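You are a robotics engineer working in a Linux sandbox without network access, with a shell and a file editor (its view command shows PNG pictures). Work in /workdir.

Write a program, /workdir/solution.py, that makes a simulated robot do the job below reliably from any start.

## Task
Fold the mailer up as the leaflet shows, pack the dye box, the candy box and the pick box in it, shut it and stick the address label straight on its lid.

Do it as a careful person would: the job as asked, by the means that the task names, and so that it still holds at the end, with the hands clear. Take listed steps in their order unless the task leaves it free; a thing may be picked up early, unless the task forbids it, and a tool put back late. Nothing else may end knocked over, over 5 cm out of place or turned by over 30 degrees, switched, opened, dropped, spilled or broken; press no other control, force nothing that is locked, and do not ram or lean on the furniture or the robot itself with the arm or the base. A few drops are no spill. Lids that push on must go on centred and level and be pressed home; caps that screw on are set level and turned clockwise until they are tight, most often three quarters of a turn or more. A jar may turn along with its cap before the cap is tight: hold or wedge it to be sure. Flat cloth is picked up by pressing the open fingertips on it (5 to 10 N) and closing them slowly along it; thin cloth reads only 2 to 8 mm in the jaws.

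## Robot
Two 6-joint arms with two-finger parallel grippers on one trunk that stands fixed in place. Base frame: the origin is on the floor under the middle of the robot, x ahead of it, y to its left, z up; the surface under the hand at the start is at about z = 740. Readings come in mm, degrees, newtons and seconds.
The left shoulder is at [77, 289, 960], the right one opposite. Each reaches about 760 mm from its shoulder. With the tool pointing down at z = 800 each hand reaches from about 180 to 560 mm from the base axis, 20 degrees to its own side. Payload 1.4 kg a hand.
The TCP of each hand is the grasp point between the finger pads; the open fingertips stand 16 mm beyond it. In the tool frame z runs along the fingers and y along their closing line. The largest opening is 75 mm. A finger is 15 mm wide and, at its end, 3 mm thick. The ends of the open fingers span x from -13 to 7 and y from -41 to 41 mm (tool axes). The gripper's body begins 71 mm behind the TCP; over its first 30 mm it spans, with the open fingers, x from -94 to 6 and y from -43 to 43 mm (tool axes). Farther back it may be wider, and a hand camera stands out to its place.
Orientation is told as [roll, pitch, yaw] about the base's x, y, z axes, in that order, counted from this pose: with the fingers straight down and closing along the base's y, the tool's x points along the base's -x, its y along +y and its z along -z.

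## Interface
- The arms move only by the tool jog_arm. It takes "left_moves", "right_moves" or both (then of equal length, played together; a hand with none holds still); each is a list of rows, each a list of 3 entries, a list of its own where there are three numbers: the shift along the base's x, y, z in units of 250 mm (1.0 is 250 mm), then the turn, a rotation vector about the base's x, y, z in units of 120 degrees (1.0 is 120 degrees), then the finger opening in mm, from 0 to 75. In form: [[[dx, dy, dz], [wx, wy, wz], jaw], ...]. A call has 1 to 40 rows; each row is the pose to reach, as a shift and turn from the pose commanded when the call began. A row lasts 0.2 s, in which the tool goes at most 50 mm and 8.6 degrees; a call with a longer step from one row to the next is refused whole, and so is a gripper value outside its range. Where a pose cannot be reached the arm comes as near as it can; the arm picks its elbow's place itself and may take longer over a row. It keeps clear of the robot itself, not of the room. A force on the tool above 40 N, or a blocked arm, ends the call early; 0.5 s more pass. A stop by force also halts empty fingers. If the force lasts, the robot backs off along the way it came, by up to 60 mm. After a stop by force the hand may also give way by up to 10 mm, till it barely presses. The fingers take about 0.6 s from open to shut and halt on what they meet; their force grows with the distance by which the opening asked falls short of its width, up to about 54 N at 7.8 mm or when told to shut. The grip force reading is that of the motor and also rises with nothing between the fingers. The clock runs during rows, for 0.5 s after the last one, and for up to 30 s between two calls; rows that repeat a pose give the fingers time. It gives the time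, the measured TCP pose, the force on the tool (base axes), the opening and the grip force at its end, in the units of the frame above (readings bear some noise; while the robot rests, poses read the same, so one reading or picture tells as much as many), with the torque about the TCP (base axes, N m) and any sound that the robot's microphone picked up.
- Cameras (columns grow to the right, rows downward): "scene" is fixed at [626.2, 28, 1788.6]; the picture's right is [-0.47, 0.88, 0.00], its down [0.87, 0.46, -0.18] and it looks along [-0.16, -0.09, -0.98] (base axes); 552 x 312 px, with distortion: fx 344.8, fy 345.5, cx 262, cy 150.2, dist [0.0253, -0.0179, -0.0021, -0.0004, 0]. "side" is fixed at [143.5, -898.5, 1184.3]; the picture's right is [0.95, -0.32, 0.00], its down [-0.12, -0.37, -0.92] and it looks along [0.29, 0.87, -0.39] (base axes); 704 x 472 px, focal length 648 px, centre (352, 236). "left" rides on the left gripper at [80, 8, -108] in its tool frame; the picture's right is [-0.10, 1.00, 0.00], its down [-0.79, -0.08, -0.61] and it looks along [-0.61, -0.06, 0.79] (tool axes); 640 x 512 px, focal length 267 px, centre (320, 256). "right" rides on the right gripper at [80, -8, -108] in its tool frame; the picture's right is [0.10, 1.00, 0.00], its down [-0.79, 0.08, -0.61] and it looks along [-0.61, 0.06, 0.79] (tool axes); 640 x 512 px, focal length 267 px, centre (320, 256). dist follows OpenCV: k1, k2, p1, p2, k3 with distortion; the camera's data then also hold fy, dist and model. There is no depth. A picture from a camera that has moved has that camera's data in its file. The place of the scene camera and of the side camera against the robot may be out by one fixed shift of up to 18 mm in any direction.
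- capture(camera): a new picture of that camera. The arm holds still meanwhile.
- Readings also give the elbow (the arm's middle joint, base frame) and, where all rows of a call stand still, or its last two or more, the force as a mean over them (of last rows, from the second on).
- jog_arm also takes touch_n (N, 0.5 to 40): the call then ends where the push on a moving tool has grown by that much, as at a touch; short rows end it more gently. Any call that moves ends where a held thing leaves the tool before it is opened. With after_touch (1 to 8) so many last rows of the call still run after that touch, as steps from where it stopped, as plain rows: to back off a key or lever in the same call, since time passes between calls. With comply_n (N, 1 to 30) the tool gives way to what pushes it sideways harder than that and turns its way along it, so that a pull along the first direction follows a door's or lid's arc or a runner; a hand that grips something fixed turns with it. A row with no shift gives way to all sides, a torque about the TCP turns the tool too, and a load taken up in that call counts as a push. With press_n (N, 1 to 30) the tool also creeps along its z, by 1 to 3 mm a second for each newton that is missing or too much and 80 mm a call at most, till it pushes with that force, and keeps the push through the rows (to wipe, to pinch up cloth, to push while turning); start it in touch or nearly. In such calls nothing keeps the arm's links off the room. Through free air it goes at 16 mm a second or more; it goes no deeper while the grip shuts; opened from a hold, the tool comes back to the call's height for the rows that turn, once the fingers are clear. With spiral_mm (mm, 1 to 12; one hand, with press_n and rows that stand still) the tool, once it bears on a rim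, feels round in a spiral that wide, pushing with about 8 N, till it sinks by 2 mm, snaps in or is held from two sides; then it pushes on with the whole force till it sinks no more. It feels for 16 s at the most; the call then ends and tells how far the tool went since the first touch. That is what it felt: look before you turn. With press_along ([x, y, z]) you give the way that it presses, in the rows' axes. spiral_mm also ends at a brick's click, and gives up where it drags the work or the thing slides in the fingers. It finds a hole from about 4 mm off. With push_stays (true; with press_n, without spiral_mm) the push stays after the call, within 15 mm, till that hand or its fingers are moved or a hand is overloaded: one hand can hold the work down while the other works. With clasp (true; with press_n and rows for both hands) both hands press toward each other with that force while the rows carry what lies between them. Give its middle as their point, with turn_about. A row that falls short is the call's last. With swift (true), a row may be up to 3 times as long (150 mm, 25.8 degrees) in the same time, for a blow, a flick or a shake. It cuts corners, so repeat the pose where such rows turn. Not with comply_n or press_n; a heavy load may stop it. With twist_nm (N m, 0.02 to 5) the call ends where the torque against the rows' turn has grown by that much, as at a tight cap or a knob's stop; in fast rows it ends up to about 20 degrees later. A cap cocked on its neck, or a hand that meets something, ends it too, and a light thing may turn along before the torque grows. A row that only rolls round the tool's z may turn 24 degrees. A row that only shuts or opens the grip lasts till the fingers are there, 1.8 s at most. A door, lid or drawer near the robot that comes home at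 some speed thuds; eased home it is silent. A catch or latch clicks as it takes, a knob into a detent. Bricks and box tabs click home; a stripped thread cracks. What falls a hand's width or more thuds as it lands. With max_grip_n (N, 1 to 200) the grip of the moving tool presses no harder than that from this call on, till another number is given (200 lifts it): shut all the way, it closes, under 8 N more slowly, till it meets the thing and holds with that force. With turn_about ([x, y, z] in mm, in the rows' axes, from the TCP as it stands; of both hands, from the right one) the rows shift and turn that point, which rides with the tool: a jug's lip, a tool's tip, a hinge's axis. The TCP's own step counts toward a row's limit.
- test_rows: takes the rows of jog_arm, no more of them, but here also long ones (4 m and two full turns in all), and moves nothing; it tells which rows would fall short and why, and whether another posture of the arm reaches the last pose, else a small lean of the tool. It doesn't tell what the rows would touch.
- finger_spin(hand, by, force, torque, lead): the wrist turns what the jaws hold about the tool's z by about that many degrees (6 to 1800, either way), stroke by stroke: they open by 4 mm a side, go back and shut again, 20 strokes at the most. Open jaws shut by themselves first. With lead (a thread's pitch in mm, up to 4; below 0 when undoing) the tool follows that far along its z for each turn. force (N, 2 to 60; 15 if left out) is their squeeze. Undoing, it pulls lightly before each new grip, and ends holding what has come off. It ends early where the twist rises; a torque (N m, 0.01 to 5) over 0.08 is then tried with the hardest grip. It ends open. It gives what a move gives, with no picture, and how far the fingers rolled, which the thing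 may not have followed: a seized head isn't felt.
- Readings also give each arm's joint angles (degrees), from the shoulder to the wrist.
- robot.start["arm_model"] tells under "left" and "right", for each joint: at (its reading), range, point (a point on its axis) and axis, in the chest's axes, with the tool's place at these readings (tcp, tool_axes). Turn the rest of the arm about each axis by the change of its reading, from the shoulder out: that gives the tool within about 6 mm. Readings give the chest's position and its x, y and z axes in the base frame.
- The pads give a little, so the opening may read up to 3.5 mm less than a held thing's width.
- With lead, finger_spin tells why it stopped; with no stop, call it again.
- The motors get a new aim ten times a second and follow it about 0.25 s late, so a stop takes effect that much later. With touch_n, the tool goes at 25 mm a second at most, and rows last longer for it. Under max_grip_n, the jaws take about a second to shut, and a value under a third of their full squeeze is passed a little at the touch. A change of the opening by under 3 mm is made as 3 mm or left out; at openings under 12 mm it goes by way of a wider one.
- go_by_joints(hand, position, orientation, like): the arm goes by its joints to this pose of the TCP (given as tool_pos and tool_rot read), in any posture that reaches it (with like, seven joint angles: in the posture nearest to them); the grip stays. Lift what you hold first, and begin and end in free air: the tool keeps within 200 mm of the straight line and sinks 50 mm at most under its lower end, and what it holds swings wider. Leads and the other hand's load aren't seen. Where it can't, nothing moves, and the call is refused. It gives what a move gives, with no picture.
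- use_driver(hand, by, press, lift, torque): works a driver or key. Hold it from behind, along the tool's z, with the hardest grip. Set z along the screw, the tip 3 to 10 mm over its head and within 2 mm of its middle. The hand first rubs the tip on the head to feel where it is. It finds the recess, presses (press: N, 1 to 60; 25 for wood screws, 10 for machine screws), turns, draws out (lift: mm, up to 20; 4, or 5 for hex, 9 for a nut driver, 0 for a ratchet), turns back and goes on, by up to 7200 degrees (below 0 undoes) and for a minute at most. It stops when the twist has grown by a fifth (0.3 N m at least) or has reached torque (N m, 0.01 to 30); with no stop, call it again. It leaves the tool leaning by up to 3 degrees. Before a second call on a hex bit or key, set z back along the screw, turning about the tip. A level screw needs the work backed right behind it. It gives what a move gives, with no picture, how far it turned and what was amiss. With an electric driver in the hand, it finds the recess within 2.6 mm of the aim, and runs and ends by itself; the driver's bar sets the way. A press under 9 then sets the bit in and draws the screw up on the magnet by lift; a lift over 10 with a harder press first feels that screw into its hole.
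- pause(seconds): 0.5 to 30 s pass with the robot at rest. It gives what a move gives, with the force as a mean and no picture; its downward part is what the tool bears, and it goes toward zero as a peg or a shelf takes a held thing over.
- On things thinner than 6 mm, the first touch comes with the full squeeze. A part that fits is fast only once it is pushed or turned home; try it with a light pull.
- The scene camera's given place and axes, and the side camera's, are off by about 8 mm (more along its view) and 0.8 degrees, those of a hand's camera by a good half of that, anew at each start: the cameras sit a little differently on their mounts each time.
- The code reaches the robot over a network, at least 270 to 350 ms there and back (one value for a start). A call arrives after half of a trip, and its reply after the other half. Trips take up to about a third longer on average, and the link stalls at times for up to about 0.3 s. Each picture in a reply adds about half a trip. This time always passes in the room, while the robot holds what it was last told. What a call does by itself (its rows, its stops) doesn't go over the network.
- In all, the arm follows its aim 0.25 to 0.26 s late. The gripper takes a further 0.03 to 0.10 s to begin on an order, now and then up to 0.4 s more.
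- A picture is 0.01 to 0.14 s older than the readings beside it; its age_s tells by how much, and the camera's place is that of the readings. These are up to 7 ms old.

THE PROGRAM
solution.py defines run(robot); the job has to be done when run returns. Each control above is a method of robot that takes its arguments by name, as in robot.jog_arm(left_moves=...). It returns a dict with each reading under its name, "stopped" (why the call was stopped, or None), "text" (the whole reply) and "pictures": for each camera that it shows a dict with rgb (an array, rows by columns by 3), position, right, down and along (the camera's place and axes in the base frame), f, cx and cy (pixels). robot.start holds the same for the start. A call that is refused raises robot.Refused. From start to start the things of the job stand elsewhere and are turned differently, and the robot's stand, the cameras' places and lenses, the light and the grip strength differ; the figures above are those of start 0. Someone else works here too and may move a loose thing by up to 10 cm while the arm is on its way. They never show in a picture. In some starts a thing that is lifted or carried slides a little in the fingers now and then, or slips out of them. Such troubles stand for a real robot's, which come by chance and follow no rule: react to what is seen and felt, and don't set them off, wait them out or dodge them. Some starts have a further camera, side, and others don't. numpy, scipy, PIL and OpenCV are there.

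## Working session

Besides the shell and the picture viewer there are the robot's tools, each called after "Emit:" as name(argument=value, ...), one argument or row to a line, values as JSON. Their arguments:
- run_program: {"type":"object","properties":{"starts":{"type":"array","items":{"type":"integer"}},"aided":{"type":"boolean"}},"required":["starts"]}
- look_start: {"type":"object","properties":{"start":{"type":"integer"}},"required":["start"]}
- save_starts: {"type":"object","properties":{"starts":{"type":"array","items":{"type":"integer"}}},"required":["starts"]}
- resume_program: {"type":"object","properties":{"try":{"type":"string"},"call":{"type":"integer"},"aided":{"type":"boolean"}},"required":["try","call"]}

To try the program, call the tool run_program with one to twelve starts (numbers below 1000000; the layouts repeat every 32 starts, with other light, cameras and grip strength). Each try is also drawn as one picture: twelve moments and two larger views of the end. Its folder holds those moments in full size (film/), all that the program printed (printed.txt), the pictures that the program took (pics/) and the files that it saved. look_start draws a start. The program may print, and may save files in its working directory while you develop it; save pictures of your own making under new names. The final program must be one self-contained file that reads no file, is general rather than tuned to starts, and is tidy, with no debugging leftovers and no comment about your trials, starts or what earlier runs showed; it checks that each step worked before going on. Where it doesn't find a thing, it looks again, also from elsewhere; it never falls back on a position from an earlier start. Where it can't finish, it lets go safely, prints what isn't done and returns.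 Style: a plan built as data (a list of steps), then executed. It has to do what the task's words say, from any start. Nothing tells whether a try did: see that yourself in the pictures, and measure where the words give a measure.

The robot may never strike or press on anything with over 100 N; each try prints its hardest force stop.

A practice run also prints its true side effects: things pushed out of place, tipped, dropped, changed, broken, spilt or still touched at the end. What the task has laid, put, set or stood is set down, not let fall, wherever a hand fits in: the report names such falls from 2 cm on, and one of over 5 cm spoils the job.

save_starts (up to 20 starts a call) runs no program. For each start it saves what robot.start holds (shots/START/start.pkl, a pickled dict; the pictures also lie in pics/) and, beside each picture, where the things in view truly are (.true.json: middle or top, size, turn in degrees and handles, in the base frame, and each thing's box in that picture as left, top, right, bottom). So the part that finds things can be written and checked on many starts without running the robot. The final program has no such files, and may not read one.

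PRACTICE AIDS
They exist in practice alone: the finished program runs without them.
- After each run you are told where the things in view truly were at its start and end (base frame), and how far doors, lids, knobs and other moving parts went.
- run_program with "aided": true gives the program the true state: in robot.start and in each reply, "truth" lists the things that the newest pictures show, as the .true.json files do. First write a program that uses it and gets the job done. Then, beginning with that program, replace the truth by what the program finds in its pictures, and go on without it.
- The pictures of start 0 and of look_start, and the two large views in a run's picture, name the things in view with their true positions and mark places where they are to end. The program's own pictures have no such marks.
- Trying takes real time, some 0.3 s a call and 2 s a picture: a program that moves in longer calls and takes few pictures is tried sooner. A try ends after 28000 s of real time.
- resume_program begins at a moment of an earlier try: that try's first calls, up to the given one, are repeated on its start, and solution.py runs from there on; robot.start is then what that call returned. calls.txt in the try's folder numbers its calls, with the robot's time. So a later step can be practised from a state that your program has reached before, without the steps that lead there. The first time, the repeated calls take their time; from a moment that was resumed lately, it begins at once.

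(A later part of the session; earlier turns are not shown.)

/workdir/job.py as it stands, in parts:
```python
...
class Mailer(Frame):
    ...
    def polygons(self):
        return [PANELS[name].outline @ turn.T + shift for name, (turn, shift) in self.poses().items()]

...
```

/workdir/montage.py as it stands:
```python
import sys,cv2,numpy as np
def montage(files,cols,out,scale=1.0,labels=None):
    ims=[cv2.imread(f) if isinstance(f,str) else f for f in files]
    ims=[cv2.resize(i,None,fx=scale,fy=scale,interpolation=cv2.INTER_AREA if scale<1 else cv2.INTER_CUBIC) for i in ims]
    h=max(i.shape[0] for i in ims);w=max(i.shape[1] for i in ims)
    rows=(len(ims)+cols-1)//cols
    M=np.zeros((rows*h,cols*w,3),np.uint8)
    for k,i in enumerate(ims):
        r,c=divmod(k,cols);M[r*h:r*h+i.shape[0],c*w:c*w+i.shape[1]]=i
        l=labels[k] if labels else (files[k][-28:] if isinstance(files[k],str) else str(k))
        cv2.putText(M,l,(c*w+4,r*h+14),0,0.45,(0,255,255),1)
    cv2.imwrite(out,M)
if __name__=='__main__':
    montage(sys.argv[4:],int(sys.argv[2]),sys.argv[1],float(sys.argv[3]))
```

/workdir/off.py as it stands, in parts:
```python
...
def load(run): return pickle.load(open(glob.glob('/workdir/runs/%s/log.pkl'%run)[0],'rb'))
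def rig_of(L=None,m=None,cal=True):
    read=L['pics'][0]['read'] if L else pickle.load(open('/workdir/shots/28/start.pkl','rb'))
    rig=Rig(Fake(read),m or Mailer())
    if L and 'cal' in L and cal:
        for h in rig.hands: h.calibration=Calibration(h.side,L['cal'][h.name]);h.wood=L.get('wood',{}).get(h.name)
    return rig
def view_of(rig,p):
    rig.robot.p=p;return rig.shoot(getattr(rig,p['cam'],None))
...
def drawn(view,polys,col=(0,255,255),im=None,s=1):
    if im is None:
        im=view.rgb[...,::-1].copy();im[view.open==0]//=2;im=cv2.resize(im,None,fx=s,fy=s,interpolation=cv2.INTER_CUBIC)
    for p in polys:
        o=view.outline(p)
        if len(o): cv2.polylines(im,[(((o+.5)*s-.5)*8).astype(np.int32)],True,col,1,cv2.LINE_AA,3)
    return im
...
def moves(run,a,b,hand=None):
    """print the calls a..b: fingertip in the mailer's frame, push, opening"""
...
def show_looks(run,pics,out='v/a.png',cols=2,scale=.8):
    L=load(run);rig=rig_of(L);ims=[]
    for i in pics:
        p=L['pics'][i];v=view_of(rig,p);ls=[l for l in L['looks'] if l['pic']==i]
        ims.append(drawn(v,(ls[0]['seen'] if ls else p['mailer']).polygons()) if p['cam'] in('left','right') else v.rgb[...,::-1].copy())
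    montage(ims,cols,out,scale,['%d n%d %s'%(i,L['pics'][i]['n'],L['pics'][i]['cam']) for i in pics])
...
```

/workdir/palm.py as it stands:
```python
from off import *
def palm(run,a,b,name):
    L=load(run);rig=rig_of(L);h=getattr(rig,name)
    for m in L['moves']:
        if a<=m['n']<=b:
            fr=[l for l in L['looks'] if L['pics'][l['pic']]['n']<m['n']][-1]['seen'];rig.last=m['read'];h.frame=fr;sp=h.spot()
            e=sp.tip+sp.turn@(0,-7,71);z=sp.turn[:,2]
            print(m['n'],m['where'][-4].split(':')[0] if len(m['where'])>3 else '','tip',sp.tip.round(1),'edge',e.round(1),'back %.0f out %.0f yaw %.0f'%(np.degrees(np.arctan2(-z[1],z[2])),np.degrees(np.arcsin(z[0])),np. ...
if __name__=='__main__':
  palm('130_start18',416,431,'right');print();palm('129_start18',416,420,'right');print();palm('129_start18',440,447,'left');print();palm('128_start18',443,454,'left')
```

```bash
cd /workdir; python3 - <<'E'
from off import *
moves('132_start0',391,405);show_looks('132_start0',[67,68,69,70,71,72],cols=3,scale=.8)
print();moves('132_start28',395,417)
print();moves('132_start9',365,408)
E
```

```text
391 834 travel:407  r tip [316.8 -66.5 196.8] jaw 20.0 push [ 1. -2.  8.] F [ 3. -0.  1.]  
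392 838 travel:407  l tip [358.9 -85.2 199.3] jaw 0.0 push [ 0. -1.  1.] F [-4. -0. -1.] r tip [318.1 -69.6 197.2] jaw 20.0 push [ 1. -1.  7.] F [ 3. -1.  0.]  
393 840 travel:407  l tip [358.6 -85.9 200. ] jaw 0.0 push [ 0. -1. -1.] F [-3. -1. -1.] r tip [ 80.1  31.  148.8] jaw 0.0 push [ 1. -1.  2.] F [-5. -2. -1.]  
395 842 travel:407  r tip [101.2 107.2 109.3] jaw 29.9 push [ 1. -6. -0.] F [-2.  0. -0.]  
396 844 take_back_ear:1618  r tip [104.8  88.4  70.4] jaw 29.9 push [-1.  0. -1.] F [ 1. -0.  1.]  
397 845 take_back_ear:1619  r tip [103.2  84.   29.9] jaw 29.9 push [ 0. -1.  1.] F [-2. -1.  1.]  
398 847 pinch:466  r tip [101.4  86.1  30.5] jaw 2.0 push [ 0. -1. -1.] F [-8. -3.  1.]  
399 852 swing:474  r tip [103.1  54.   38.4] jaw 2.0 push [ -4.  17. -22.] F [-1.  1.  9.]  
400 855 travel:407  l tip [ 81.6 -11.9 171. ] jaw 0.0 push [ 1. -1. -0.] F [-4.  2. -2.]  
402 858 travel:407  l tip [115.3 -18.5 229.1] jaw 0.0 push [ 1. -1.  3.] F [-2.  1. -2.]  
404 860 travel:407   

395 836 travel:407  r tip [343.2 -59.2 196.9] jaw 20.0 push [ 1. -1.  8.] F [-0.  1. -2.]  
396 839 travel:407  l tip [332.9 -86.  199.2] jaw 0.0 push [ 0. -1.  2.] F [3. 1. 0.] r tip [343.8 -59.9 197.8] jaw 20.0 push [ 0. -0.  5.] F [ 1. -0. -1.]  
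397 842 travel:407  l tip [333.3 -87.  199.3] jaw 0.0 push [ 0. -0.  2.] F [ 3.  0. -0.] r tip [ 77.   29.  150.8] jaw 0.0 push [ 1.  0. -1.] F [-5. -2. -1.]  
399 844 travel:407  r tip [ 90.4 108.7 109.1] jaw 29.9 push [ 2. -7.  1.] F [1. 1. 0.]  
400 845 take_back_ear:1618  r tip [99.  85.6 73.2] jaw 29.9 push [-1.  1. -4.] F [-5. -2.  1.]  
401 847 take_back_ear:1619  r tip [100.2  84.9  32.2] jaw 29.9 push [ 0. -1. -2.] F [-1. -1.  2.]  
402 849 pinch:466  r tip [98.6 87.3 31.3] jaw 2.0 push [-0. -0. -2.] F [ 0. -0.  2.]  
403 854 swing:474  r tip [103.5  50.6  42.5] jaw 2.0 push [ -5.  20. -23.] F [-1. -0.  7.]  
404 856 travel:407  l tip [ 78.1 -11.6 171.9] jaw 0.0 push [ 0.  0. -2.] F [-4.  3. -2.] r tip [103.3  52.   42.4] jaw 2.0 push [ -4.  17. -20.] F [-2. -0.  9.]  
406 858 travel:407  l tip [100.6  38.  118.4] jaw 29.9 push [-2.  1. -4.] F [-4.  3. -1.]  
407 859 take_back_ear:1618  l tip [101.5  40.3  80.7] jaw 29.9 push [-2.  2. -7.] F [-0. -1.  1.]  
408 861 take_back_ear:1619  l tip [99.7 46.9 39.5] jaw 29.9 push [-1.  1. -5.] F [-2.  2.  1.]  
409 863 pinch:466  l tip [99.1 47.  39.2] jaw 2.0 push [-1.  1. -4.] F [ 1. -1.  2.] r tip [100.6  59.8  42. ] jaw 2.0 push [ -2.  13. -16.] F [-3.  0. 10.]  
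410 865 grip:410  r tip [99.  63.3 41.8] jaw 24.1 push [ -1.   8. -10.] F [-1. -1.  2.]  
411 867 nudge:413  r tip [93.5 23.8 95.9] jaw 24.1 push [ 0.  1. -2.] F [ 3.  1. -2.]  
412 868 anchor:489   
413 870 travel:407  r tip [333.7 -61.4 200.2] jaw 24.1 push [-1. -5. -1.] F [-3. -1. -2.]  
414 873 swing:474  l tip [97.8 35.6 26.8] jaw 2.0 push [ -2.   5. -11.] F [-6.  2. 13.] r tip [333.6 -69.6 201.5] jaw 24.1 push [-0. -0. -4.] F [-2. -0. -0.]  
415 876 travel:407  l tip [96.9 38.4 26.3] jaw 2.0 push [0. 0. 0.] F [-4.  1. 14.] r tip [  61.5 -114.3  167.4] jaw 0.0 push [-0.  1.  2.] F [-2. -3. -0.]  

365 764 travel:407  r tip [288.1  15.6 197.2] jaw 20.0 push [ 1. -3.  6.] F [ 0.  0. -1.]  
366 768 travel:407  l tip [ 375.7 -121.4  200. ] jaw 0.0 push [ 0. -1. -1.] F [ 0. -0. -2.] r tip [291.   10.4 199.1] jaw 20.0 push [ 0. -0.  2.] F [ 1.  0. -2.]  
367 770 travel:407  l tip [ 376.1 -123.   200.4] jaw 0.0 push [ 0. -0. -2.] F [ 0.  0. -2.] r tip [ 78.7  25.4 149.8] jaw 0.0 push [0. 1. 0.] F [-4. -2. -1.]  
369 772 travel:407  r tip [ 91.3  61.8 108.2] jaw 29.9 push [-0.  2. -3.] F [0. 2. 1.]  
370 774 take_back_ear:1618  r tip [96.3 73.5 70. ] jaw 29.9 push [-1.  3. -4.] F [-0.  1.  1.]  
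371 775 take_back_ear:1619  r tip [98.7 86.8 30.7] jaw 29.9 push [-1.  1. -1.] F [0. 1. 2.]  
372 777 pinch:466  r tip [98.3 87.  30.4] jaw 2.1 push [-0.  1. -0.] F [0. 0. 4.]  
373 780 swing:474  r tip [99.  75.7 38.2] jaw 2.1 push [ -2.  10. -14.] F [-1.  0.  9.]  
374 784 travel:407  l tip [ 77.4  10.8 160.7] jaw 0.0 push [ 0.  0. -0.] F [-7.  4. -2.]  
376 786 travel:407  l tip [ 95.   42.2 111.6] jaw 29.9 push [-1.  4.  1.] F [ 5. -4. -1.]  
377 787 take_back_ear:1618  l tip [96.3 54.4 77.5] jaw 29.9 push [-1.  4. -4.] F [-0. -1.  2.]  
378 788 take_back_ear:1619  l tip [99.  68.7 39. ] jaw 29.9 push [-0.  1. -3.] F [-6.  3.  0.]  
379 790 pinch:466  l tip [98.2 68.6 39.2] jaw 2.1 push [ 0.  2. -3.] F [-5.  2. -0.] r tip [101.2  71.   38. ] jaw 2.1 push [ -1.   8. -11.] F [-1. -0. 10.]  
380 792 grip:410  r tip [102.9  70.1  35.5] jaw 24.2 push [-1.  3. -5.] F [-2.  0.  0.]  
381 794 nudge:413  r tip [102.   28.9  89.4] jaw 24.2 push [ 1. -1.  0.] F [ 2.  1. -1.]  
382 795 anchor:489   
383 797 travel:407  r tip [287.6  11.5 196.8] jaw 24.2 push [ 0. -7.  6.] F [-4.  1. -1.]  
384 800 swing:474  l tip [100.1  55.2  40.7] jaw 2.1 push [ -3.  14. -15.] F [-1.  0.  9.] r tip [288.8   0.1 199. ] jaw 24.2 push [-0. -1.  2.] F [-2.  1. -1.]  
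385 802 travel:407  r tip [ 81.5 -14.  170.3] jaw 0.0 push [-0.  1.  0.] F [-2. -1. -1.]  
387 804 travel:407  r tip [ 98.5  44.8 119.2] jaw 29.9 push [-1.  2. -4.] F [-4. -0. -0.]  
388 806 take_back_ear:1618  r tip [99.1 52.5 81. ] jaw 29.9 push [-1.  2. -6.] F [-1.  1.  2.]  
389 807 take_back_ear:1619  r tip [98.6 59.7 40.8] jaw 29.9 push [-0.  1. -5.] F [0. 1. 1.]  
390 809 pinch:466  r tip [99.9 60.2 40.8] jaw 2.1 push [-0.  1. -5.] F [-1. -0.  4.]  
391 811 grip:410  l tip [99.1 59.5 37.5] jaw 24.2 push [-1.  6. -6.] F [-1. -0.  1.]  
392 813 nudge:413  l tip [99.  19.6 91. ] jaw 24.2 push [ 1. -2.  2.] F [ 4. -2. -1.]  
393 814 anchor:489  l tip [99.5 19.2 90.5] jaw 24.2 push [-0.  0.  0.] F [ 1. -0.  0.]  
394 816 travel:407  l tip [ 379.1 -113.2  196. ] jaw 24.2 push [-2. -5. 10.] F [-4. -1. -1.]  
395 819 swing:474  l tip [ 378.4 -120.   197.7] jaw 24.2 push [-1. -1.  6.] F [-3. -0. -2.] r tip [99.5 47.2 34.5] jaw 2.1 push [ -3.  12. -21.] F [-5. -1. 16.]  
396 822 travel:407  l tip [ 80.2 -31.4 182.2] jaw 0.0 push [ 1. -0. -2.] F [-3.  3. -2.]  
398 824 travel:407  l tip [104.5  -8.1 105.6] jaw 29.9 push [-3. 11. -9.] F [ 3. -2. -1.]  
399 825 take_back_ear:1618  l tip [101.8  17.1  71. ] jaw 29.9 push [-1.  4. -7.] F [-0. -0.  2.]  
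400 827 take_back_ear:1619  l tip [101.3  33.4  32. ] jaw 29.9 push [-0.  2. -2.] F [-5.  2.  2.]  
401 829 pinch:466  l tip [100.3  34.3  32.6] jaw 2.1 push [-0.  1. -3.] F [-2.  1.  0.] r tip [100.2  39.9  34.2] jaw 2.1 push [ -2.   7. -15.] F [-6. -0. 16.]  
402 831 grip:410  r tip [102.   35.4  29.3] jaw 24.2 push [-1.  3. -7.] F [0. 0. 0.]  
403 832 nudge:413  r tip [103.9  -8.9  81.7] jaw 24.2 push [ 1.  1. -3.] F [ 3.  1. -1.]  
404 834 anchor:489   
405 836 travel:407  r tip [292.    5.1 198.6] jaw 24.2 push [-0. -7.  2.] F [-3.  0. -0.]  
406 839 swing:474  l tip [101.2  28.4  21.9] jaw 2.1 push [ -4.  23. -34.] F [-8.  3. 23.] r tip [293.   -5.9 201.2] jaw 24.2 push [-0. -0. -3.] F [-3.  1.  0.]  
407 841 travel:407  l tip [101.1  29.1  22.3] jaw 2.1 push [ -4.  24. -34.] F [-7.  3. 16.] r tip [  62.5 -112.5  170.5] jaw 0.0 push [-2.  3. -5.] F [-2. -2. -1.]  
```

View /workdir/v/a.png

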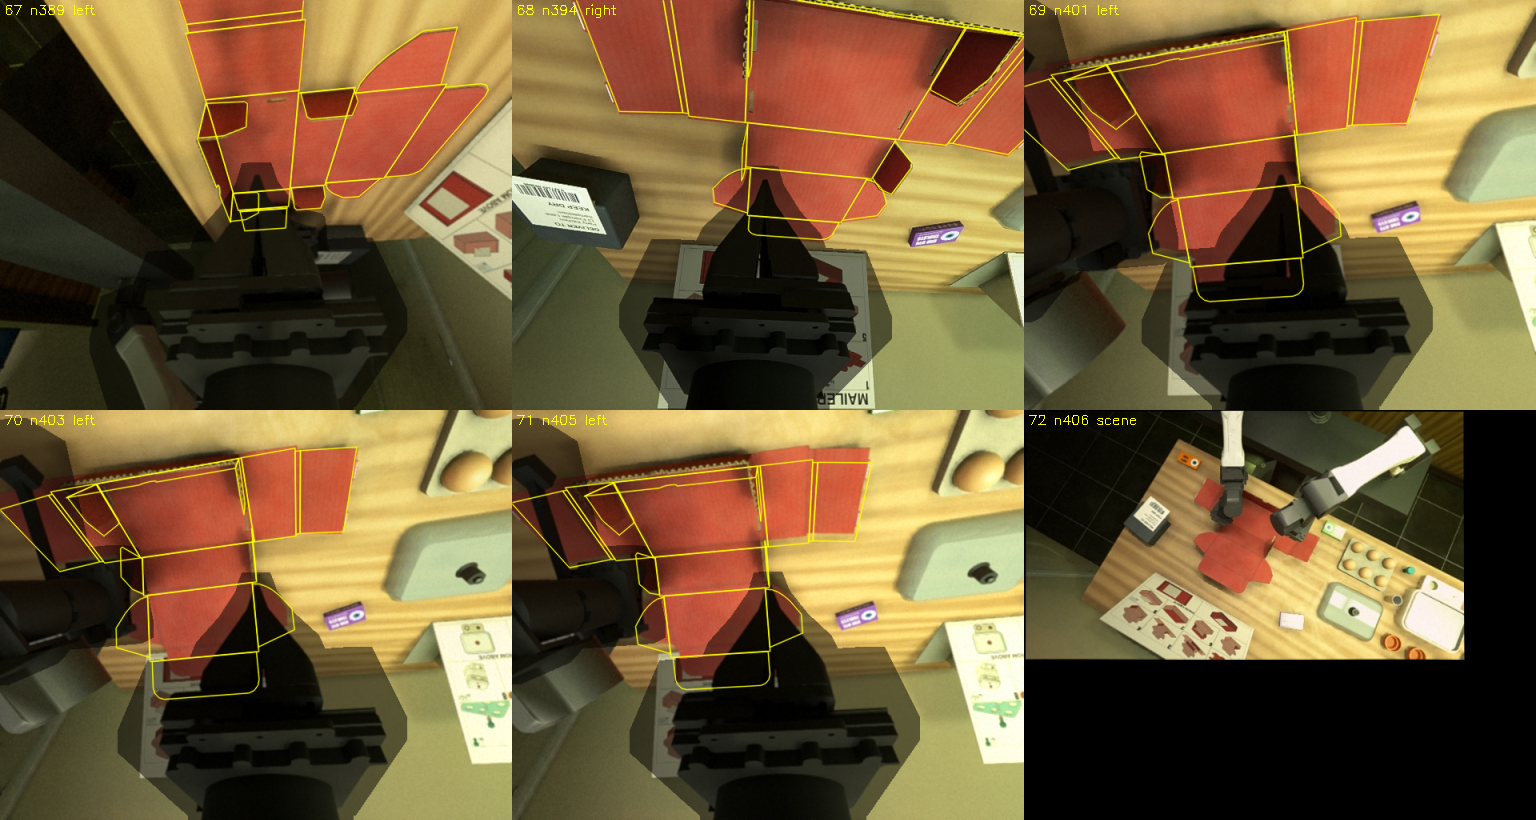

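```bash
cd /workdir; python3 - <<'E'
from off import *
for run,pics in (('132_start0',range(68,73)),('132_start28',range(69,73)),('132_start9',range(66,72)),('132_start3',range(60,66)),('132_start2',range(62,66)),('132_start19',range(65,69))):
    L=load(run)
    for i in pics:
        p=L['pics'][i];t={t['name']:t for t in p['truth']};l=[l for l in L['looks'] if l['pic']==i]
        print(run,i,p['cam'],p['n'],[(k[7:] or 'M',t[k]['centre'],t[k].get('now')) for k in ('mailer','mailer back wall','mailer front wall') if k in t],['%.2f'%x['share'] for x in l])
L=load('132_start0');rig=rig_of(L);v=view_of(rig,L['pics'][69]);l=[l for l in L['looks'] if l['pic']==69][0]
cv2.imwrite('v/a.png',drawn(v,l['seen'].polygons(),s=2))
E
```

```text
132_start0 68 right 394 [('M', [413.0, -22.0, 742.0], None), ('back wall', [507.0, -25.0, 742.0], 0.0), ('front wall', [352.0, -21.0, 776.0], 85.7)] ['0.92']
132_start0 69 left 401 [('M', [398.0, -26.0, 741.0], None), ('back wall', [487.0, -27.0, 760.0], 31.3), ('front wall', [336.0, -25.0, 776.0], 85.7)] ['0.36', '0.36']
132_start0 70 left 403 [('M', [398.0, -26.0, 741.0], None), ('back wall', [487.0, -27.0, 760.0], 31.4), ('front wall', [336.0, -25.0, 776.0], 85.7)] ['0.32']
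132_start0 71 left 405 [('M', [398.0, -26.0, 741.0], None), ('back wall', [487.0, -27.0, 760.0], 31.3), ('front wall', [336.0, -25.0, 776.0], 85.7)] []
132_start0 72 scene 406 [('M', [398.0, -26.0, 741.0], None), ('back wall', [487.0, -27.0, 760.0], 31.3), ('front wall', [336.0, -25.0, 776.0], 85.7)] []
132_start28 69 right 398 [('M', [407.0, 1.0, 742.0], None), ('back wall', [501.0, -3.0, 742.0], 0.0), ('front wall', [346.0, 3.0, 776.0], 85.9)] ['0.57']
132_start28 70 left 405 [('M', [392.0, -5.0, 741.0], None), ('back wall', [479.0, -7.0, 762.0], 36.4), ('front wall', [331.0, -4.0, 776.0], 85.9)] ['0.40']
132_start28 71 right 416 [('M', [409.0, -10.0, 742.0], None), ('back wall', [480.0, -8.0, 775.0], 70.3), ('front wall', [348.0, -11.0, 776.0], 85.9)] ['0.76']
132_start28 72 scene 417 [('M', [409.0, -10.0, 742.0], None), ('back wall', [480.0, -8.0, 775.0], 70.4), ('front wall', [348.0, -11.0, 776.0], 85.9)] []
132_start9 66 right 368 [('M', [389.0, -54.0, 742.0], None), ('back wall', [481.0, -72.0, 742.0], 0.0), ('front wall', [328.0, -43.0, 776.0], 85.9)] ['0.63']
132_start9 67 left 375 [('M', [389.0, -54.0, 741.0], None), ('back wall', [480.0, -72.0, 752.0], 18.1)] ['0.46']
132_start9 68 right 386 [('M', [390.0, -54.0, 741.0], None), ('back wall', [476.0, -70.0, 763.0], 37.1), ('front wall', [330.0, -44.0, 776.0], 85.8)] ['0.73']
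132_start9 69 left 397 [('M', [400.0, -54.0, 741.0], None), ('back wall', [471.0, -66.0, 774.0], 67.2), ('front wall', [339.0, -43.0, 776.0], 85.8)] ['0.71']
132_start9 70 right 408 [('M', [404.0, -55.0, 741.0], None), ('back wall', [466.0, -65.0, 776.0], 83.1), ('front wall', [343.0, -45.0, 776.0], 85.9)] ['0.71']
132_start9 71 right 413 [('M', [410.0, -50.0, 745.0], None), ('back wall', [471.0, -53.0, 783.0], 83.0), ('front wall', [347.0, -47.0, 777.0], 85.7)] ['0.47']
132_start3 60 right 346 [('M', [413.0, 23.0, 742.0], None), ('back wall', [507.0, 19.0, 741.0], -0.0), ('front wall', [351.0, 26.0, 776.0], 85.5)] ['0.84']
132_start3 61 left 353 [('M', [413.0, 23.0, 741.0], None), ('back wall', [505.0, 20.0, 754.0], 21.1)] ['0.49']
132_start3 62 right 364 [('M', [413.0, 23.0, 741.0], None), ('back wall', [498.0, 20.0, 765.0], 41.6), ('front wall', [351.0, 26.0, 776.0], 85.5)] ['0.77']
132_start3 63 left 375 [('M', [422.0, 25.0, 742.0], None), ('back wall', [494.0, 21.0, 774.0], 67.9), ('front wall', [360.0, 29.0, 776.0], 85.5)] ['0.75']
132_start3 64 right 386 [('M', [426.0, 26.0, 741.0], None), ('back wall', [488.0, 22.0, 777.0], 84.8), ('front wall', [364.0, 30.0, 776.0], 85.7)] ['0.74']
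132_start3 65 right 391 [('M', [480.0, 57.0, 741.0], None), ('back wall', [541.0, 66.0, 777.0], 86.2), ('front wall', [420.0, 48.0, 776.0], 86.7)] ['0.72']
132_start2 62 right 346 [('M', [344.0, -61.0, 742.0], None), ('back wall', [438.0, -67.0, 741.0], -0.0), ('front wall', [283.0, -56.0, 776.0], 86.2)] ['0.63']
132_start2 63 left 353 [('M', [338.0, -65.0, 741.0], None), ('back wall', [423.0, -70.0, 764.0], 40.3), ('front wall', [276.0, -61.0, 776.0], 86.2)] ['0.71']
132_start2 64 right 364 [('M', [344.0, -64.0, 742.0], None), ('back wall', [404.0, -69.0, 777.0], 88.8), ('front wall', [283.0, -59.0, 776.0], 86.2)] ['0.68']
132_start2 65 right 369 [('M', [421.0, -3.0, 751.0], None), ('back wall', [469.0, 31.0, 786.0], 90.2), ('front wall', [367.0, -33.0, 786.0], 86.3)] ['0.54']
132_start19 65 right 352 [('M', [348.0, 40.0, 742.0], None), ('back wall', [442.0, 39.0, 742.0], 0.0), ('front wall', [287.0, 40.0, 776.0], 86.6)] ['0.64']
132_start19 66 left 359 [('M', [340.0, 36.0, 741.0], None), ('back wall', [426.0, 37.0, 764.0], 39.6), ('front wall', [279.0, 36.0, 776.0], 86.6)] ['0.73']
132_start19 67 right 370 [('M', [350.0, 36.0, 742.0], None), ('back wall', [409.0, 36.0, 777.0], 89.0), ('front wall', [289.0, 35.0, 776.0], 86.6)] ['0.66']
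132_start19 68 right 375 [('M', [411.0, 70.0, 747.0], None), ('back wall', [463.0, 97.0, 782.0], 91.1), ('front wall', [355.0, 46.0, 781.0], 86.8)] ['0.52']
```

View /workdir/v/a.png

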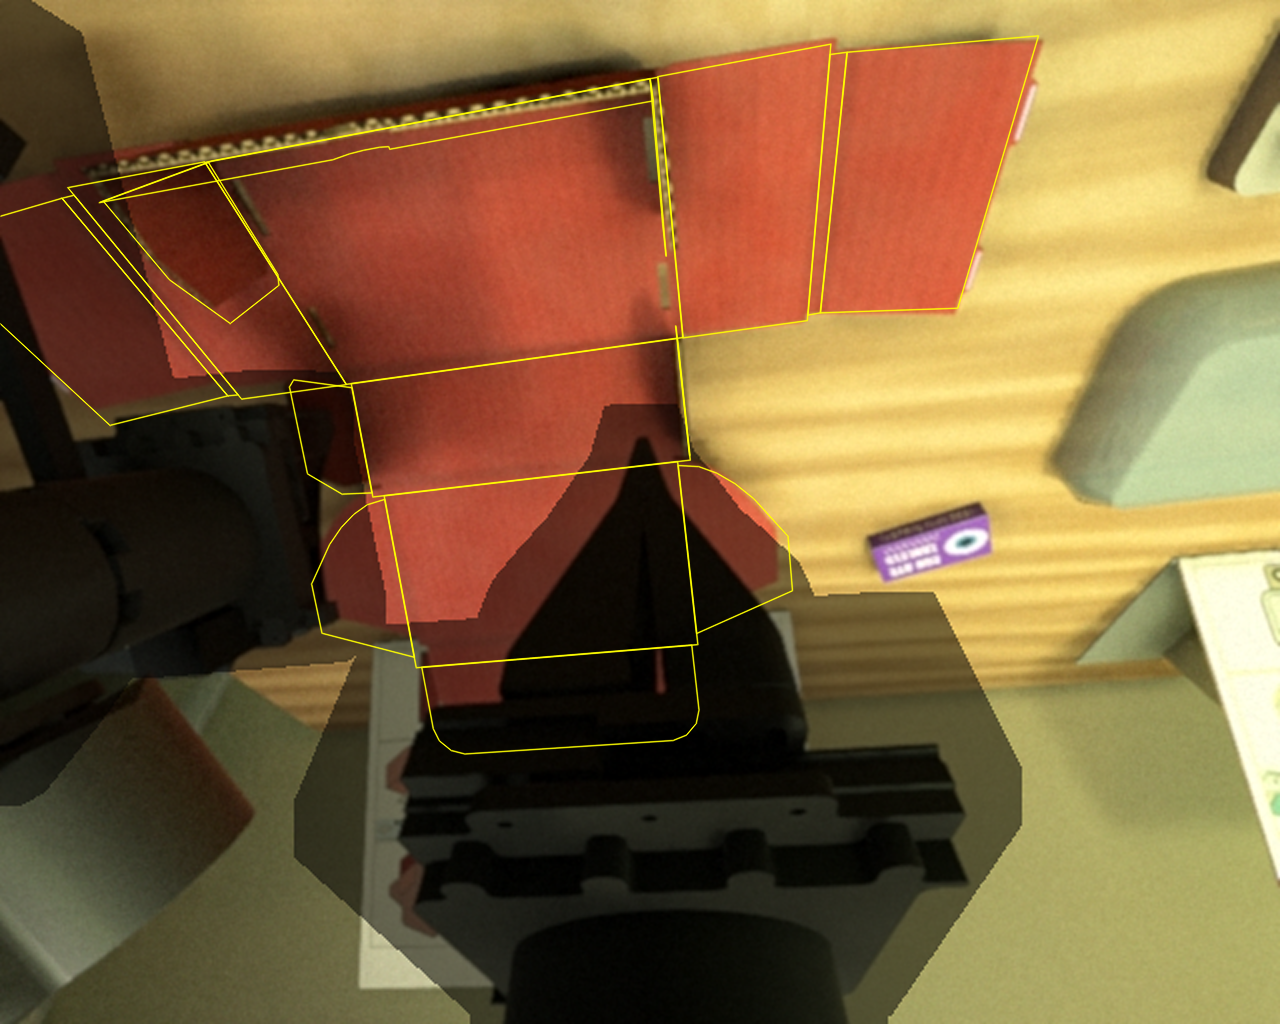

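```bash
cd /workdir; python3 - <<'E'
from off import *
moves('132_start3',386,403);show_looks('132_start3',[64,65,66,67],cols=2,scale=1)
E
grep -n "" runs/132_start3/calls.txt | sed -n 388,398p | cut -c1-300
```

```text
387 839 travel:407  r tip [372.3 -58.5 197.3] jaw 0.0 push [-1. -4.  5.] F [-4.  1. -2.]  
388 841 swing:474  l tip [148.   54.3  23.2] jaw 2.2 push [ 1. -3. -1.] F [-6.  1. 10.] r tip [373.4 -62.6 198.4] jaw 0.0 push [-1. -1.  3.] F [-3.  0. -1.]  
389 844 grip:410  l tip [147.5  54.8  23.8] jaw 2.2 push [ 2. -8.  5.] F [-5. -0.  7.]  
390 846 travel:407  l tip [147.9  54.8  22.8] jaw 2.2 push [  2. -10.   9.] F [-9.  3. 14.] r tip [  60.8 -109.   168.8] jaw 0.0 push [ 1. -0.  2.] F [-3. -3. -1.]  
392 850 travel:407  r tip [270.5 -16.   77.7] jaw 0.0 push [-2. -3.  2.] F [-3.  0.  0.]  
393 851 roll:1733  r tip [263.  -23.4  56.6] jaw 0.0 push [-12.   8. -25.] F [ -4. -11.  25.]  
394 853 roll:1734  r tip [253.5 -35.   49.5] jaw 0.0 push [-17.  18. -35.] F [ -5. -14.  30.]  
395 854 roll:1735  l tip [110.1  28.2  24.1] jaw 2.2 push [  5. -10.   8.] F [-3.  2.  6.] r tip [244.2 -33.   55.7] jaw 0.0 push [0. 0. 0.] F [-3. -2.  8.]  stopped in row 4 (right hand): the force
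396 856 grip:410  r tip [232.5 -34.2  73.4] jaw 38.9 push [ 1.  5. -9.] F [-2. -0. 16.]  
397 858 nudge:413  r tip [309.8 -42.3 102.6] jaw 40.0 push [ 3. -2.  7.] F [-6.  2.  1.]  
398 859 anchor:489  r tip [310.1 -42.  103.8] jaw 40.0 push [-1.  1. -1.] F [-6.  4.  0.]  
399 862 grip:410  l tip [109.4  29.   24.2] jaw 2.2 push [  8. -18.  18.] F [-1.  0.  3.]  
400 864 travel:407  l tip [109.7  29.   22.9] jaw 2.2 push [  9. -20.  22.] F [-7.  1. 15.] r tip [ 127.2 -109.7  169.6] jaw 0.0 push [ 1. -1.  1.] F [-1. -1. -1.]  
402 868 travel:407  r tip [ 133.1 -134.5  228.6] jaw 0.0 push [ 0. -3.  4.] F [ 0.  1. -2.]  
388:388 841.2 s jog_arm
389:389 843.5 s jog_arm
390:390 846.4 s jog_arm
391:391 846.7 s capture
392:392 849.7 s jog_arm
393:393 851.0 s jog_arm
394:394 852.7 s jog_arm
395:395 854.3 s jog_arm
396:396 856.4 s jog_arm
397:397 858.0 s jog_arm
398:398 859.1 s go_by_joints
```

View /workdir/v/a.png

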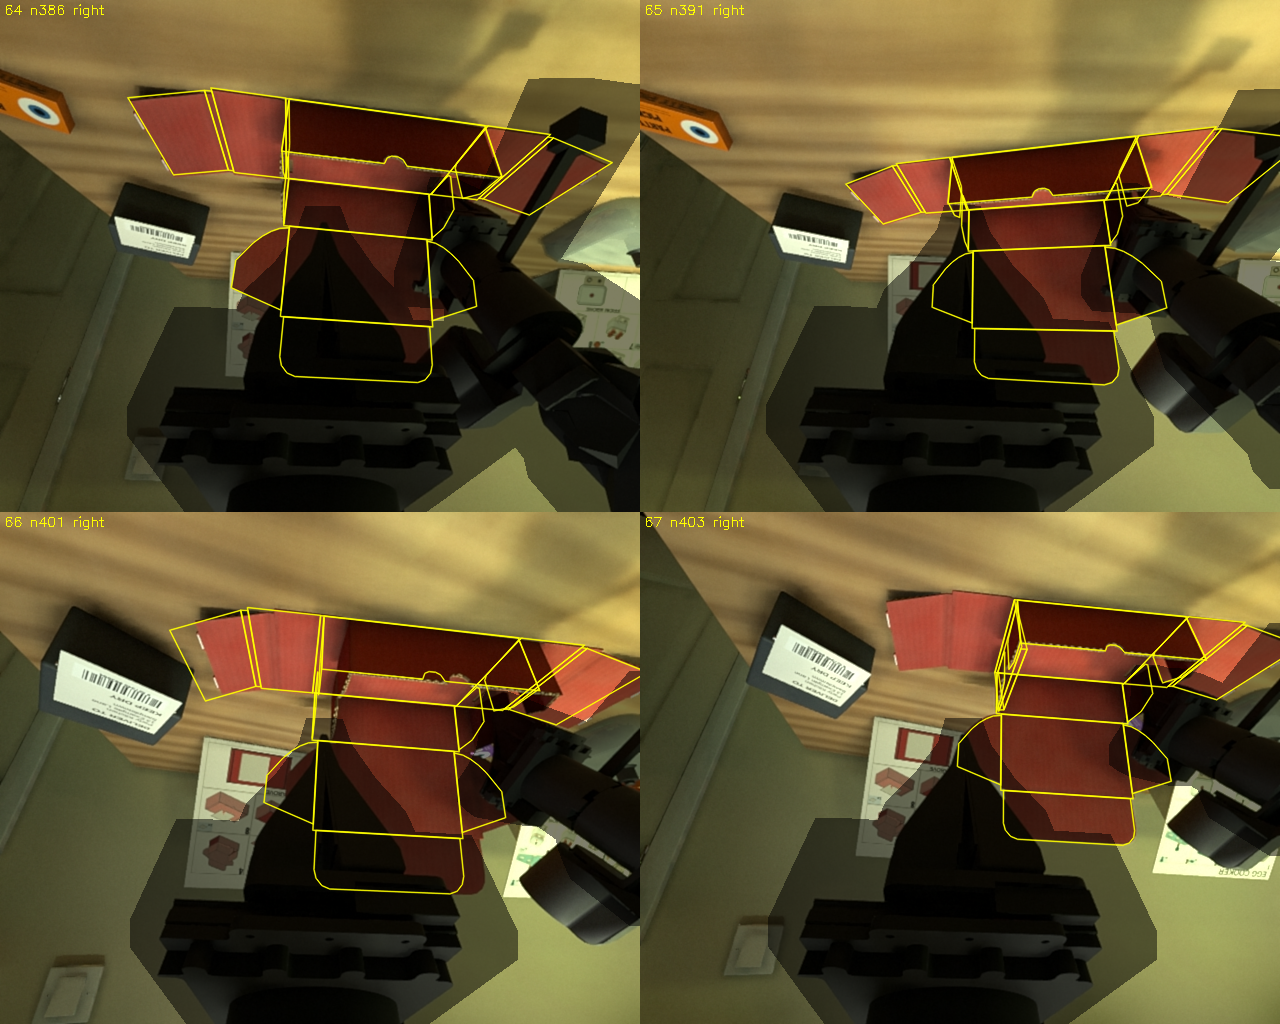

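View /workdir/runs/132_start3/film.png

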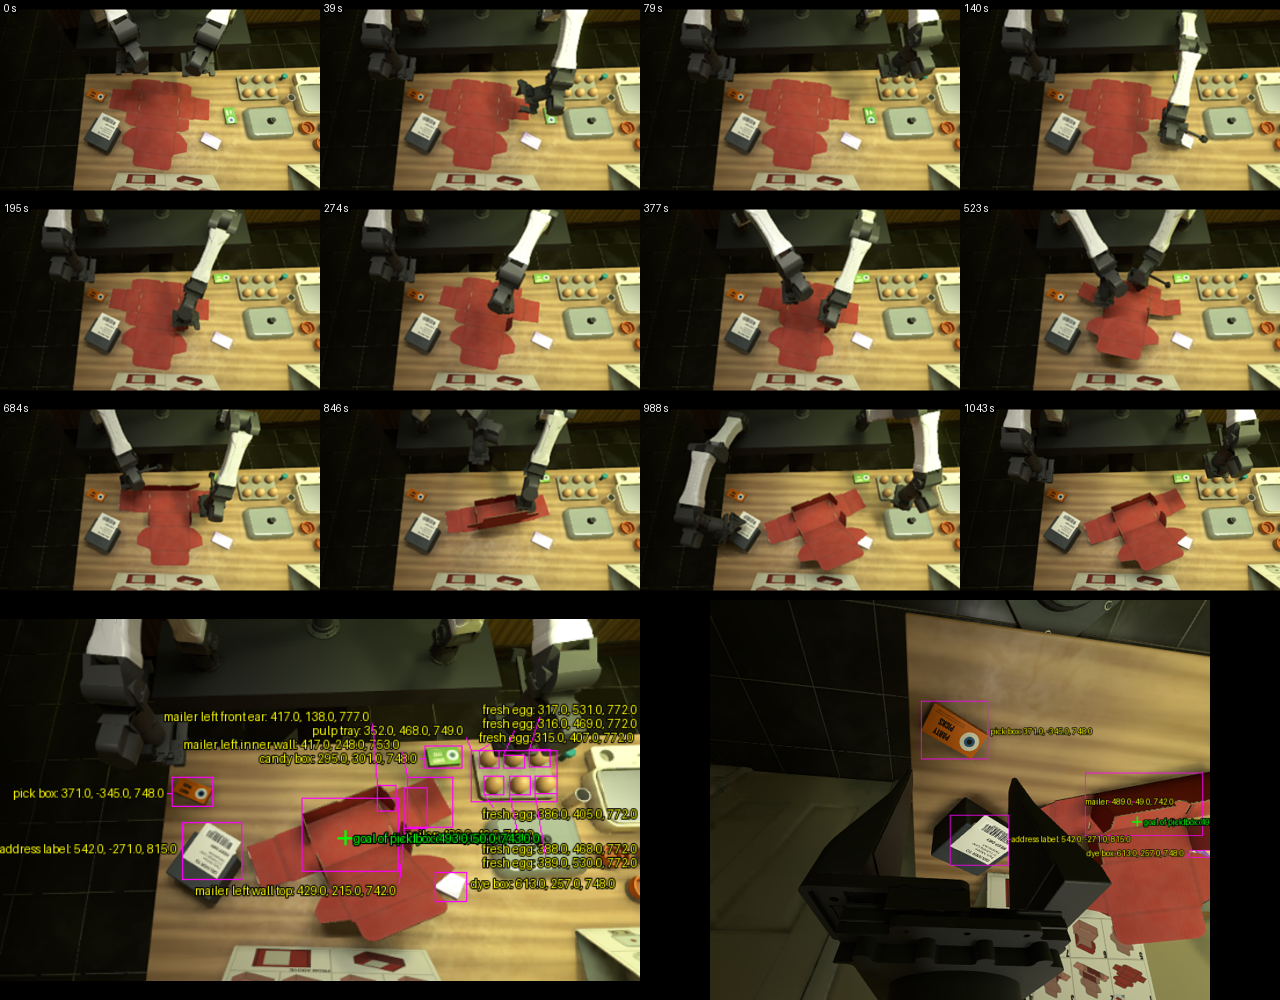

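```bash
cd /workdir; python3 - <<'E'
from off import *
from palm import palm
moves('132_start19',370,392);print();palm('132_start19',392,440,'right');show_looks('132_start19',[67,68,69,70],cols=2,scale=1)
E
```

```text
371 793 travel:407  r tip [376.2 -25.9 200.2] jaw 0.0 push [-1. -3.  0.] F [-3. -1. -1.]  
372 796 swing:474  l tip [138.   44.1  25.7] jaw 2.1 push [  4. -12.   8.] F [-4. -2. 12.] r tip [376.9 -30.5 201. ] jaw 0.0 push [-0. -0. -2.] F [-3.  1. -1.]  
373 798 grip:410  l tip [140.1  45.5  26.3] jaw 2.1 push [  2. -32.  34.] F [ 0. -2.  3.]  
374 801 travel:407  l tip [142.8  44.6  24.7] jaw 2.1 push [  0. -35.  39.] F [-10.  -1.  28.] r tip [110.2 -33.5 171.5] jaw 0.0 push [-1.  2. -3.] F [1. 1. 2.]  
376 804 travel:407  l tip [104.3  31.6  25. ] jaw 2.1 push [ 13. -27.  33.] F [-8. -0. 26.] r tip [266.  -22.   78.6] jaw 0.0 push [-0. -0.  1.] F [ 7.  0. -1.]  
377 807 roll:1733  l tip [105.3  31.5  25.2] jaw 2.1 push [ 12. -25.  30.] F [-7.  0. 23.] r tip [270.4 -22.5  28.6] jaw 0.0 push [-2. -3.  2.] F [ 0. -1.  1.]  
378 808 roll:1734  l tip [105.6  31.6  26.2] jaw 2.1 push [ 11. -22.  26.] F [ 1. -1.  3.] r tip [271.3 -22.5  18.2] jaw 0.0 push [ -8.   5. -10.] F [10. -1. 16.]  
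379 813 roll:1735  l tip [109.7  31.7  26.3] jaw 2.1 push [  7. -18.  20.] F [ 1. -1.  3.] r tip [123.5 -15.7  72.1] jaw 59.7 push [-2.  2. -1.] F [ 6. -0. -1.]  
380 818 roll:1736  l tip [113.8  33.9  24.7] jaw 2.1 push [  7. -26.  30.] F [-8.  1. 26.] r tip [92.4 21.1 37.9] jaw 42.0 push [0. 0. 0.] F [-1.  0.  1.]  stopped in row 14 (right hand): the held
382 822 grip:410  l tip [113.   34.4  25.5] jaw 2.1 push [  7. -25.  28.] F [-7.  1. 20.] r tip [90.2 21.3 38.3] jaw 39.0 push [ 1. -1.  0.] F [0. 2. 1.]  
383 823 nudge:413  l tip [107.3  34.9  25.2] jaw 2.1 push [ 13. -33.  38.] F [-4. -1. 13.] r tip [104.5 -34.3  97.8] jaw 39.0 push [ 2. -8.  9.] F [ 3.  2. -1.]  
384 824 anchor:489  r tip [104.  -35.   97.1] jaw 39.0 push [ 0. -0.  1.] F [ 0.  0. -0.]  
385 826 grip:410  l tip [107.1  35.2  25.7] jaw 2.1 push [  9. -22.  22.] F [-2. -1.  7.]  
386 829 travel:407  r tip [ 130.8 -107.5  171.7] jaw 0.0 push [ 0.  1. -1.] F [-1. -0. -2.]  
388 832 travel:407  r tip [272.4  -7.7  75.9] jaw 0.0 push [-2. -8.  5.] F [-3.  0.  0.]  
389 833 roll:1733  l tip [95.8 30.9 24.6] jaw 2.1 push [ 10. -29.  30.] F [-7.  1. 20.] r tip [272.2 -19.2  29.8] jaw 0.0 push [-2.  4. -4.] F [0. 0. 2.]  
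390 836 roll:1734  r tip [269.  -20.9  15.6] jaw 0.0 push [-6.  1. -6.] F [0. 0. 9.]  
391 840 roll:1735  l tip [94.7 33.1 25. ] jaw 2.1 push [ 12. -35.  35.] F [-1.  0.  8.] r tip [122.1 -17.4  71.8] jaw 60.0 push [-2.  3. -1.] F [ 3. -0. -2.]  
392 844 roll:1736  l tip [100.3  35.7  25.3] jaw 2.1 push [  9. -36.  35.] F [-0.  2. 10.] r tip [91.5 29.9 43.7] jaw 40.8 push [0. 0. 0.] F [-1. -1.  4.]  stopped in row 15 (right hand): the held

392 roll tip [91.5 29.9 43.7] edge [ 99.7 -28.   84.7] back 49 out 7 yaw 5 jaw 40.8 grip 12 [-1. -1.  4.] 
393 roll tip [92.9 31.5 41.9] edge [ 98.9 -27.3  81.9] back 50 out 5 yaw 4 jaw 40.2 grip 11 [-6. -5. 13.] 
394 press_home tip [101.6  32.   35.3] edge [100.5 -27.4  74.8] back 51 out -1 yaw -0 jaw 18.6 grip 2 [ 1. -1.  0.] 
395 press_home tip [99.5 30.3 34.3] edge [100.9 -28.9  74.1] back 50 out 1 yaw 2 jaw 9.0 grip 56 [ 1. -5.  8.] 
396 press_home tip [99.8 30.  34.2] edge [100.6 -29.3  73.8] back 51 out 0 yaw 2 jaw 9.6 grip 10 [ 2. -2.  3.] 
397 press_home tip [99.6 29.7 29.4] edge [100.2 -29.8  68.8] back 51 out 0 yaw 1 jaw 10.2 grip 7 [ 3. -3.  8.] 
398 press_home tip [99.3 29.8 27. ] edge [ 99.9 -29.8  66.2] back 51 out 0 yaw 1 jaw 10.5 grip 8 [-1. -5. 13.] 
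399 press_home tip [99.4 31.1 25.9] edge [ 99.9 -28.7  64.9] back 51 out 0 yaw 1 jaw 10.5 grip 8 [ 0. -4. 15.] 
400 press_home tip [99.5 32.8 24.6] edge [100.1 -27.2  63.1] back 52 out 0 yaw 1 jaw 10.5 grip 9 [-3. -6. 16.] 
401 press_home tip [99.4 33.6 23.2] edge [100.1 -26.6  61.5] back 52 out 0 yaw 1 jaw 10.5 grip 8 [-1. -7. 17.] 
402 press_home tip [99.3 33.9 22.8] edge [100.  -26.3  61.1] back 52 out 1 yaw 1 jaw 10.5 grip 8 [ -7. -10.  24.] 
403 press_home tip [98.7 34.5 22.8] edge [ 99.4 -25.8  61. ] back 52 out 0 yaw 1 jaw 10.5 grip 8 [ -3. -10.  23.] 
404 press_home tip [98.7 35.  23.2] edge [ 99.3 -25.6  61. ] back 52 out 0 yaw 1 jaw 10.5 grip 9 [ -6. -10.  27.] 
405 press_home tip [98.3 27.8 27.7] edge [ 98.6 -31.   68. ] back 50 out 0 yaw 0 jaw 15.6 grip 1 [ 1. -0.  1.] 
406 press_home tip [100.5  26.2  27.4] edge [101.  -32.3  68.3] back 49 out 0 yaw 1 jaw 8.7 grip 56 [-1. -3. -1.] 
407 press_home tip [100.   25.6  27.1] edge [100.6 -32.8  68.1] back 49 out 0 yaw 1 jaw 9.0 grip 13 [2. 0. 0.] 
408 press_home tip [100.   23.9  23.5] edge [100.5 -34.3  64.8] back 49 out 0 yaw 1 jaw 9.3 grip 15 [-5. -4. 12.] 
409 press_home tip [99.7 24.5 22.9] edge [100.2 -34.   63.7] back 49 out 0 yaw 1 jaw 9.3 grip 15 [-4. -5. 13.] 
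410 press_home tip [100.   25.6  21.6] edge [100.1 -33.3  62. ] back 50 out -0 yaw 1 jaw 9.6 grip 12 [-6. -5. 14.] 
411 press_home tip [99.5 26.3 21. ] edge [ 99.6 -32.7  61.2] back 50 out 0 yaw 0 jaw 9.6 grip 14 [-4. -5. 18.] 
412 press_home tip [99.7 28.2 21.3] edge [100.1 -31.2  60.9] back 51 out 0 yaw 1 jaw 9.6 grip 14 [-8. -7. 22.] 
413 press_home tip [99.6 31.5 22.4] edge [ 99.9 -28.4  61.1] back 52 out 0 yaw 1 jaw 9.6 grip 13 [-9. -7. 24.] 
414 press_home tip [99.3 33.5 22.3] edge [ 99.6 -26.6  60.8] back 52 out 0 yaw 1 jaw 9.9 grip 14 [-7. -7. 21.] 
415 press_home tip [99.3 34.7 22.6] edge [ 99.7 -25.6  60.8] back 52 out 0 yaw 1 jaw 9.9 grip 14 [-11.  -8.  28.] 
416 press_home tip [98.7 26.4 27.2] edge [ 98.8 -32.2  67.8] back 50 out -0 yaw 0 jaw 14.7 grip 1 [ 0. -1. -3.] 
417 press_home tip [99.6 24.7 26.7] edge [100.1 -33.7  67.7] back 49 out 0 yaw 1 jaw 8.7 grip 56 [ 0. -2. -0.] 
418 press_home tip [100.   24.3  26.6] edge [100.3 -33.9  67.8] back 49 out 0 yaw 1 jaw 9.6 grip 6 [ 1. -1.  0.] 
419 press_home tip [100.4  23.2  22.4] edge [100.7 -35.   63.7] back 49 out 0 yaw 1 jaw 9.6 grip 7 [-3. -3.  8.] 
420 press_home tip [100.5  23.9  20.6] edge [101.  -34.4  61.7] back 49 out 0 yaw 1 jaw 9.6 grip 6 [-3. -2. 10.] 
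421 press_home tip [99.9 24.5 19.5] edge [100.4 -34.   60.4] back 49 out 0 yaw 1 jaw 9.6 grip 6 [-2. -2. 13.] 
422 press_home tip [100.3  25.7  18.7] edge [100.8 -33.   59.3] back 50 out 0 yaw 1 jaw 9.6 grip 7 [-5. -4. 21.] 
423 press_home tip [100.2  26.2  18.8] edge [100.7 -32.7  59.1] back 50 out 0 yaw 1 jaw 9.6 grip 7 [-3. -3. 20.] 
424 press_home tip [99.3 28.4 19.2] edge [100.  -30.8  59.1] back 50 out 0 yaw 1 jaw 9.6 grip 7 [-11. -11.  26.] 
425 press_home tip [97.7 24.7 27.8] edge [ 98.2 -33.7  68.7] back 49 out 0 yaw 0 jaw 15.0 grip 1 [ 1. -1. -4.] 
426 press_home tip [99.9 24.1 27.3] edge [100.  -34.1  68.5] back 49 out 0 yaw 1 jaw 8.4 grip 56 [-0. -2.  1.] 
427 press_home tip [99.5 23.3 26.8] edge [ 99.8 -35.   68. ] back 49 out 0 yaw 1 jaw 9.0 grip 18 [ 2.  2. -2.] 
428 press_home tip [100.4  22.9  23.6] edge [100.8 -35.3  64.9] back 49 out 0 yaw 1 jaw 9.0 grip 19 [-4. -5. 11.] 
429 press_home tip [100.   23.8  22.7] edge [100.4 -34.5  63.8] back 49 out 0 yaw 1 jaw 9.0 grip 18 [-5. -5. 14.] 
430 press_home tip [100.2  27.1  22. ] edge [100.5 -31.9  62.1] back 50 out 0 yaw 1 jaw 9.3 grip 18 [-4. -4. 13.] 
431 press_home tip [99.9 27.9 21.4] edge [100.2 -31.3  61.2] back 50 out 0 yaw 1 jaw 9.3 grip 18 [-9. -7. 17.] 
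432 press_home tip [99.5 29.7 19.9] edge [ 99.8 -29.7  59.5] back 51 out 0 yaw 1 jaw 9.3 grip 19 [-6. -6. 16.] 
433 press_home tip [99.3 29.6 19.2] edge [ 99.6 -29.8  58.7] back 51 out 0 yaw 1 jaw 9.3 grip 18 [-9. -8. 24.] 
434 press_home tip [98.6 25.8 28.5] edge [ 98.7 -32.8  69.2] back 50 out 0 yaw 0 jaw 12.9 grip 1 [-0. -1. -2.] 
435 press_home tip [100.   24.5  28. ] edge [100.4 -33.9  69. ] back 49 out 0 yaw 1 jaw 8.4 grip 56 [ 1. -1. -1.] 
436 press_home tip [99.9 24.3 27.9] edge [100.4 -34.   68.9] back 49 out 0 yaw 1 jaw 9.0 grip 9 [ 1. -1. -0.] 
437 press_home tip [99.1 23.8 23.5] edge [ 99.5 -34.5  64.7] back 49 out 0 yaw 1 jaw 9.3 grip 10 [-2. -3. 10.] 
438 press_home tip [99.5 24.3 22.8] edge [ 99.7 -34.2  63.6] back 49 out 0 yaw 1 jaw 9.3 grip 10 [-1. -3.  9.] 
439 press_home tip [100.3  25.9  19.7] edge [100.5 -32.8  60.2] back 50 out 0 yaw 1 jaw 9.6 grip 5 [-4. -4. 12.] 
440 press_home tip [99.4 26.1 19.2] edge [ 99.7 -32.7  59.7] back 50 out 0 yaw 1 jaw 9.6 grip 6 [-10.  -8.  20.] 
```

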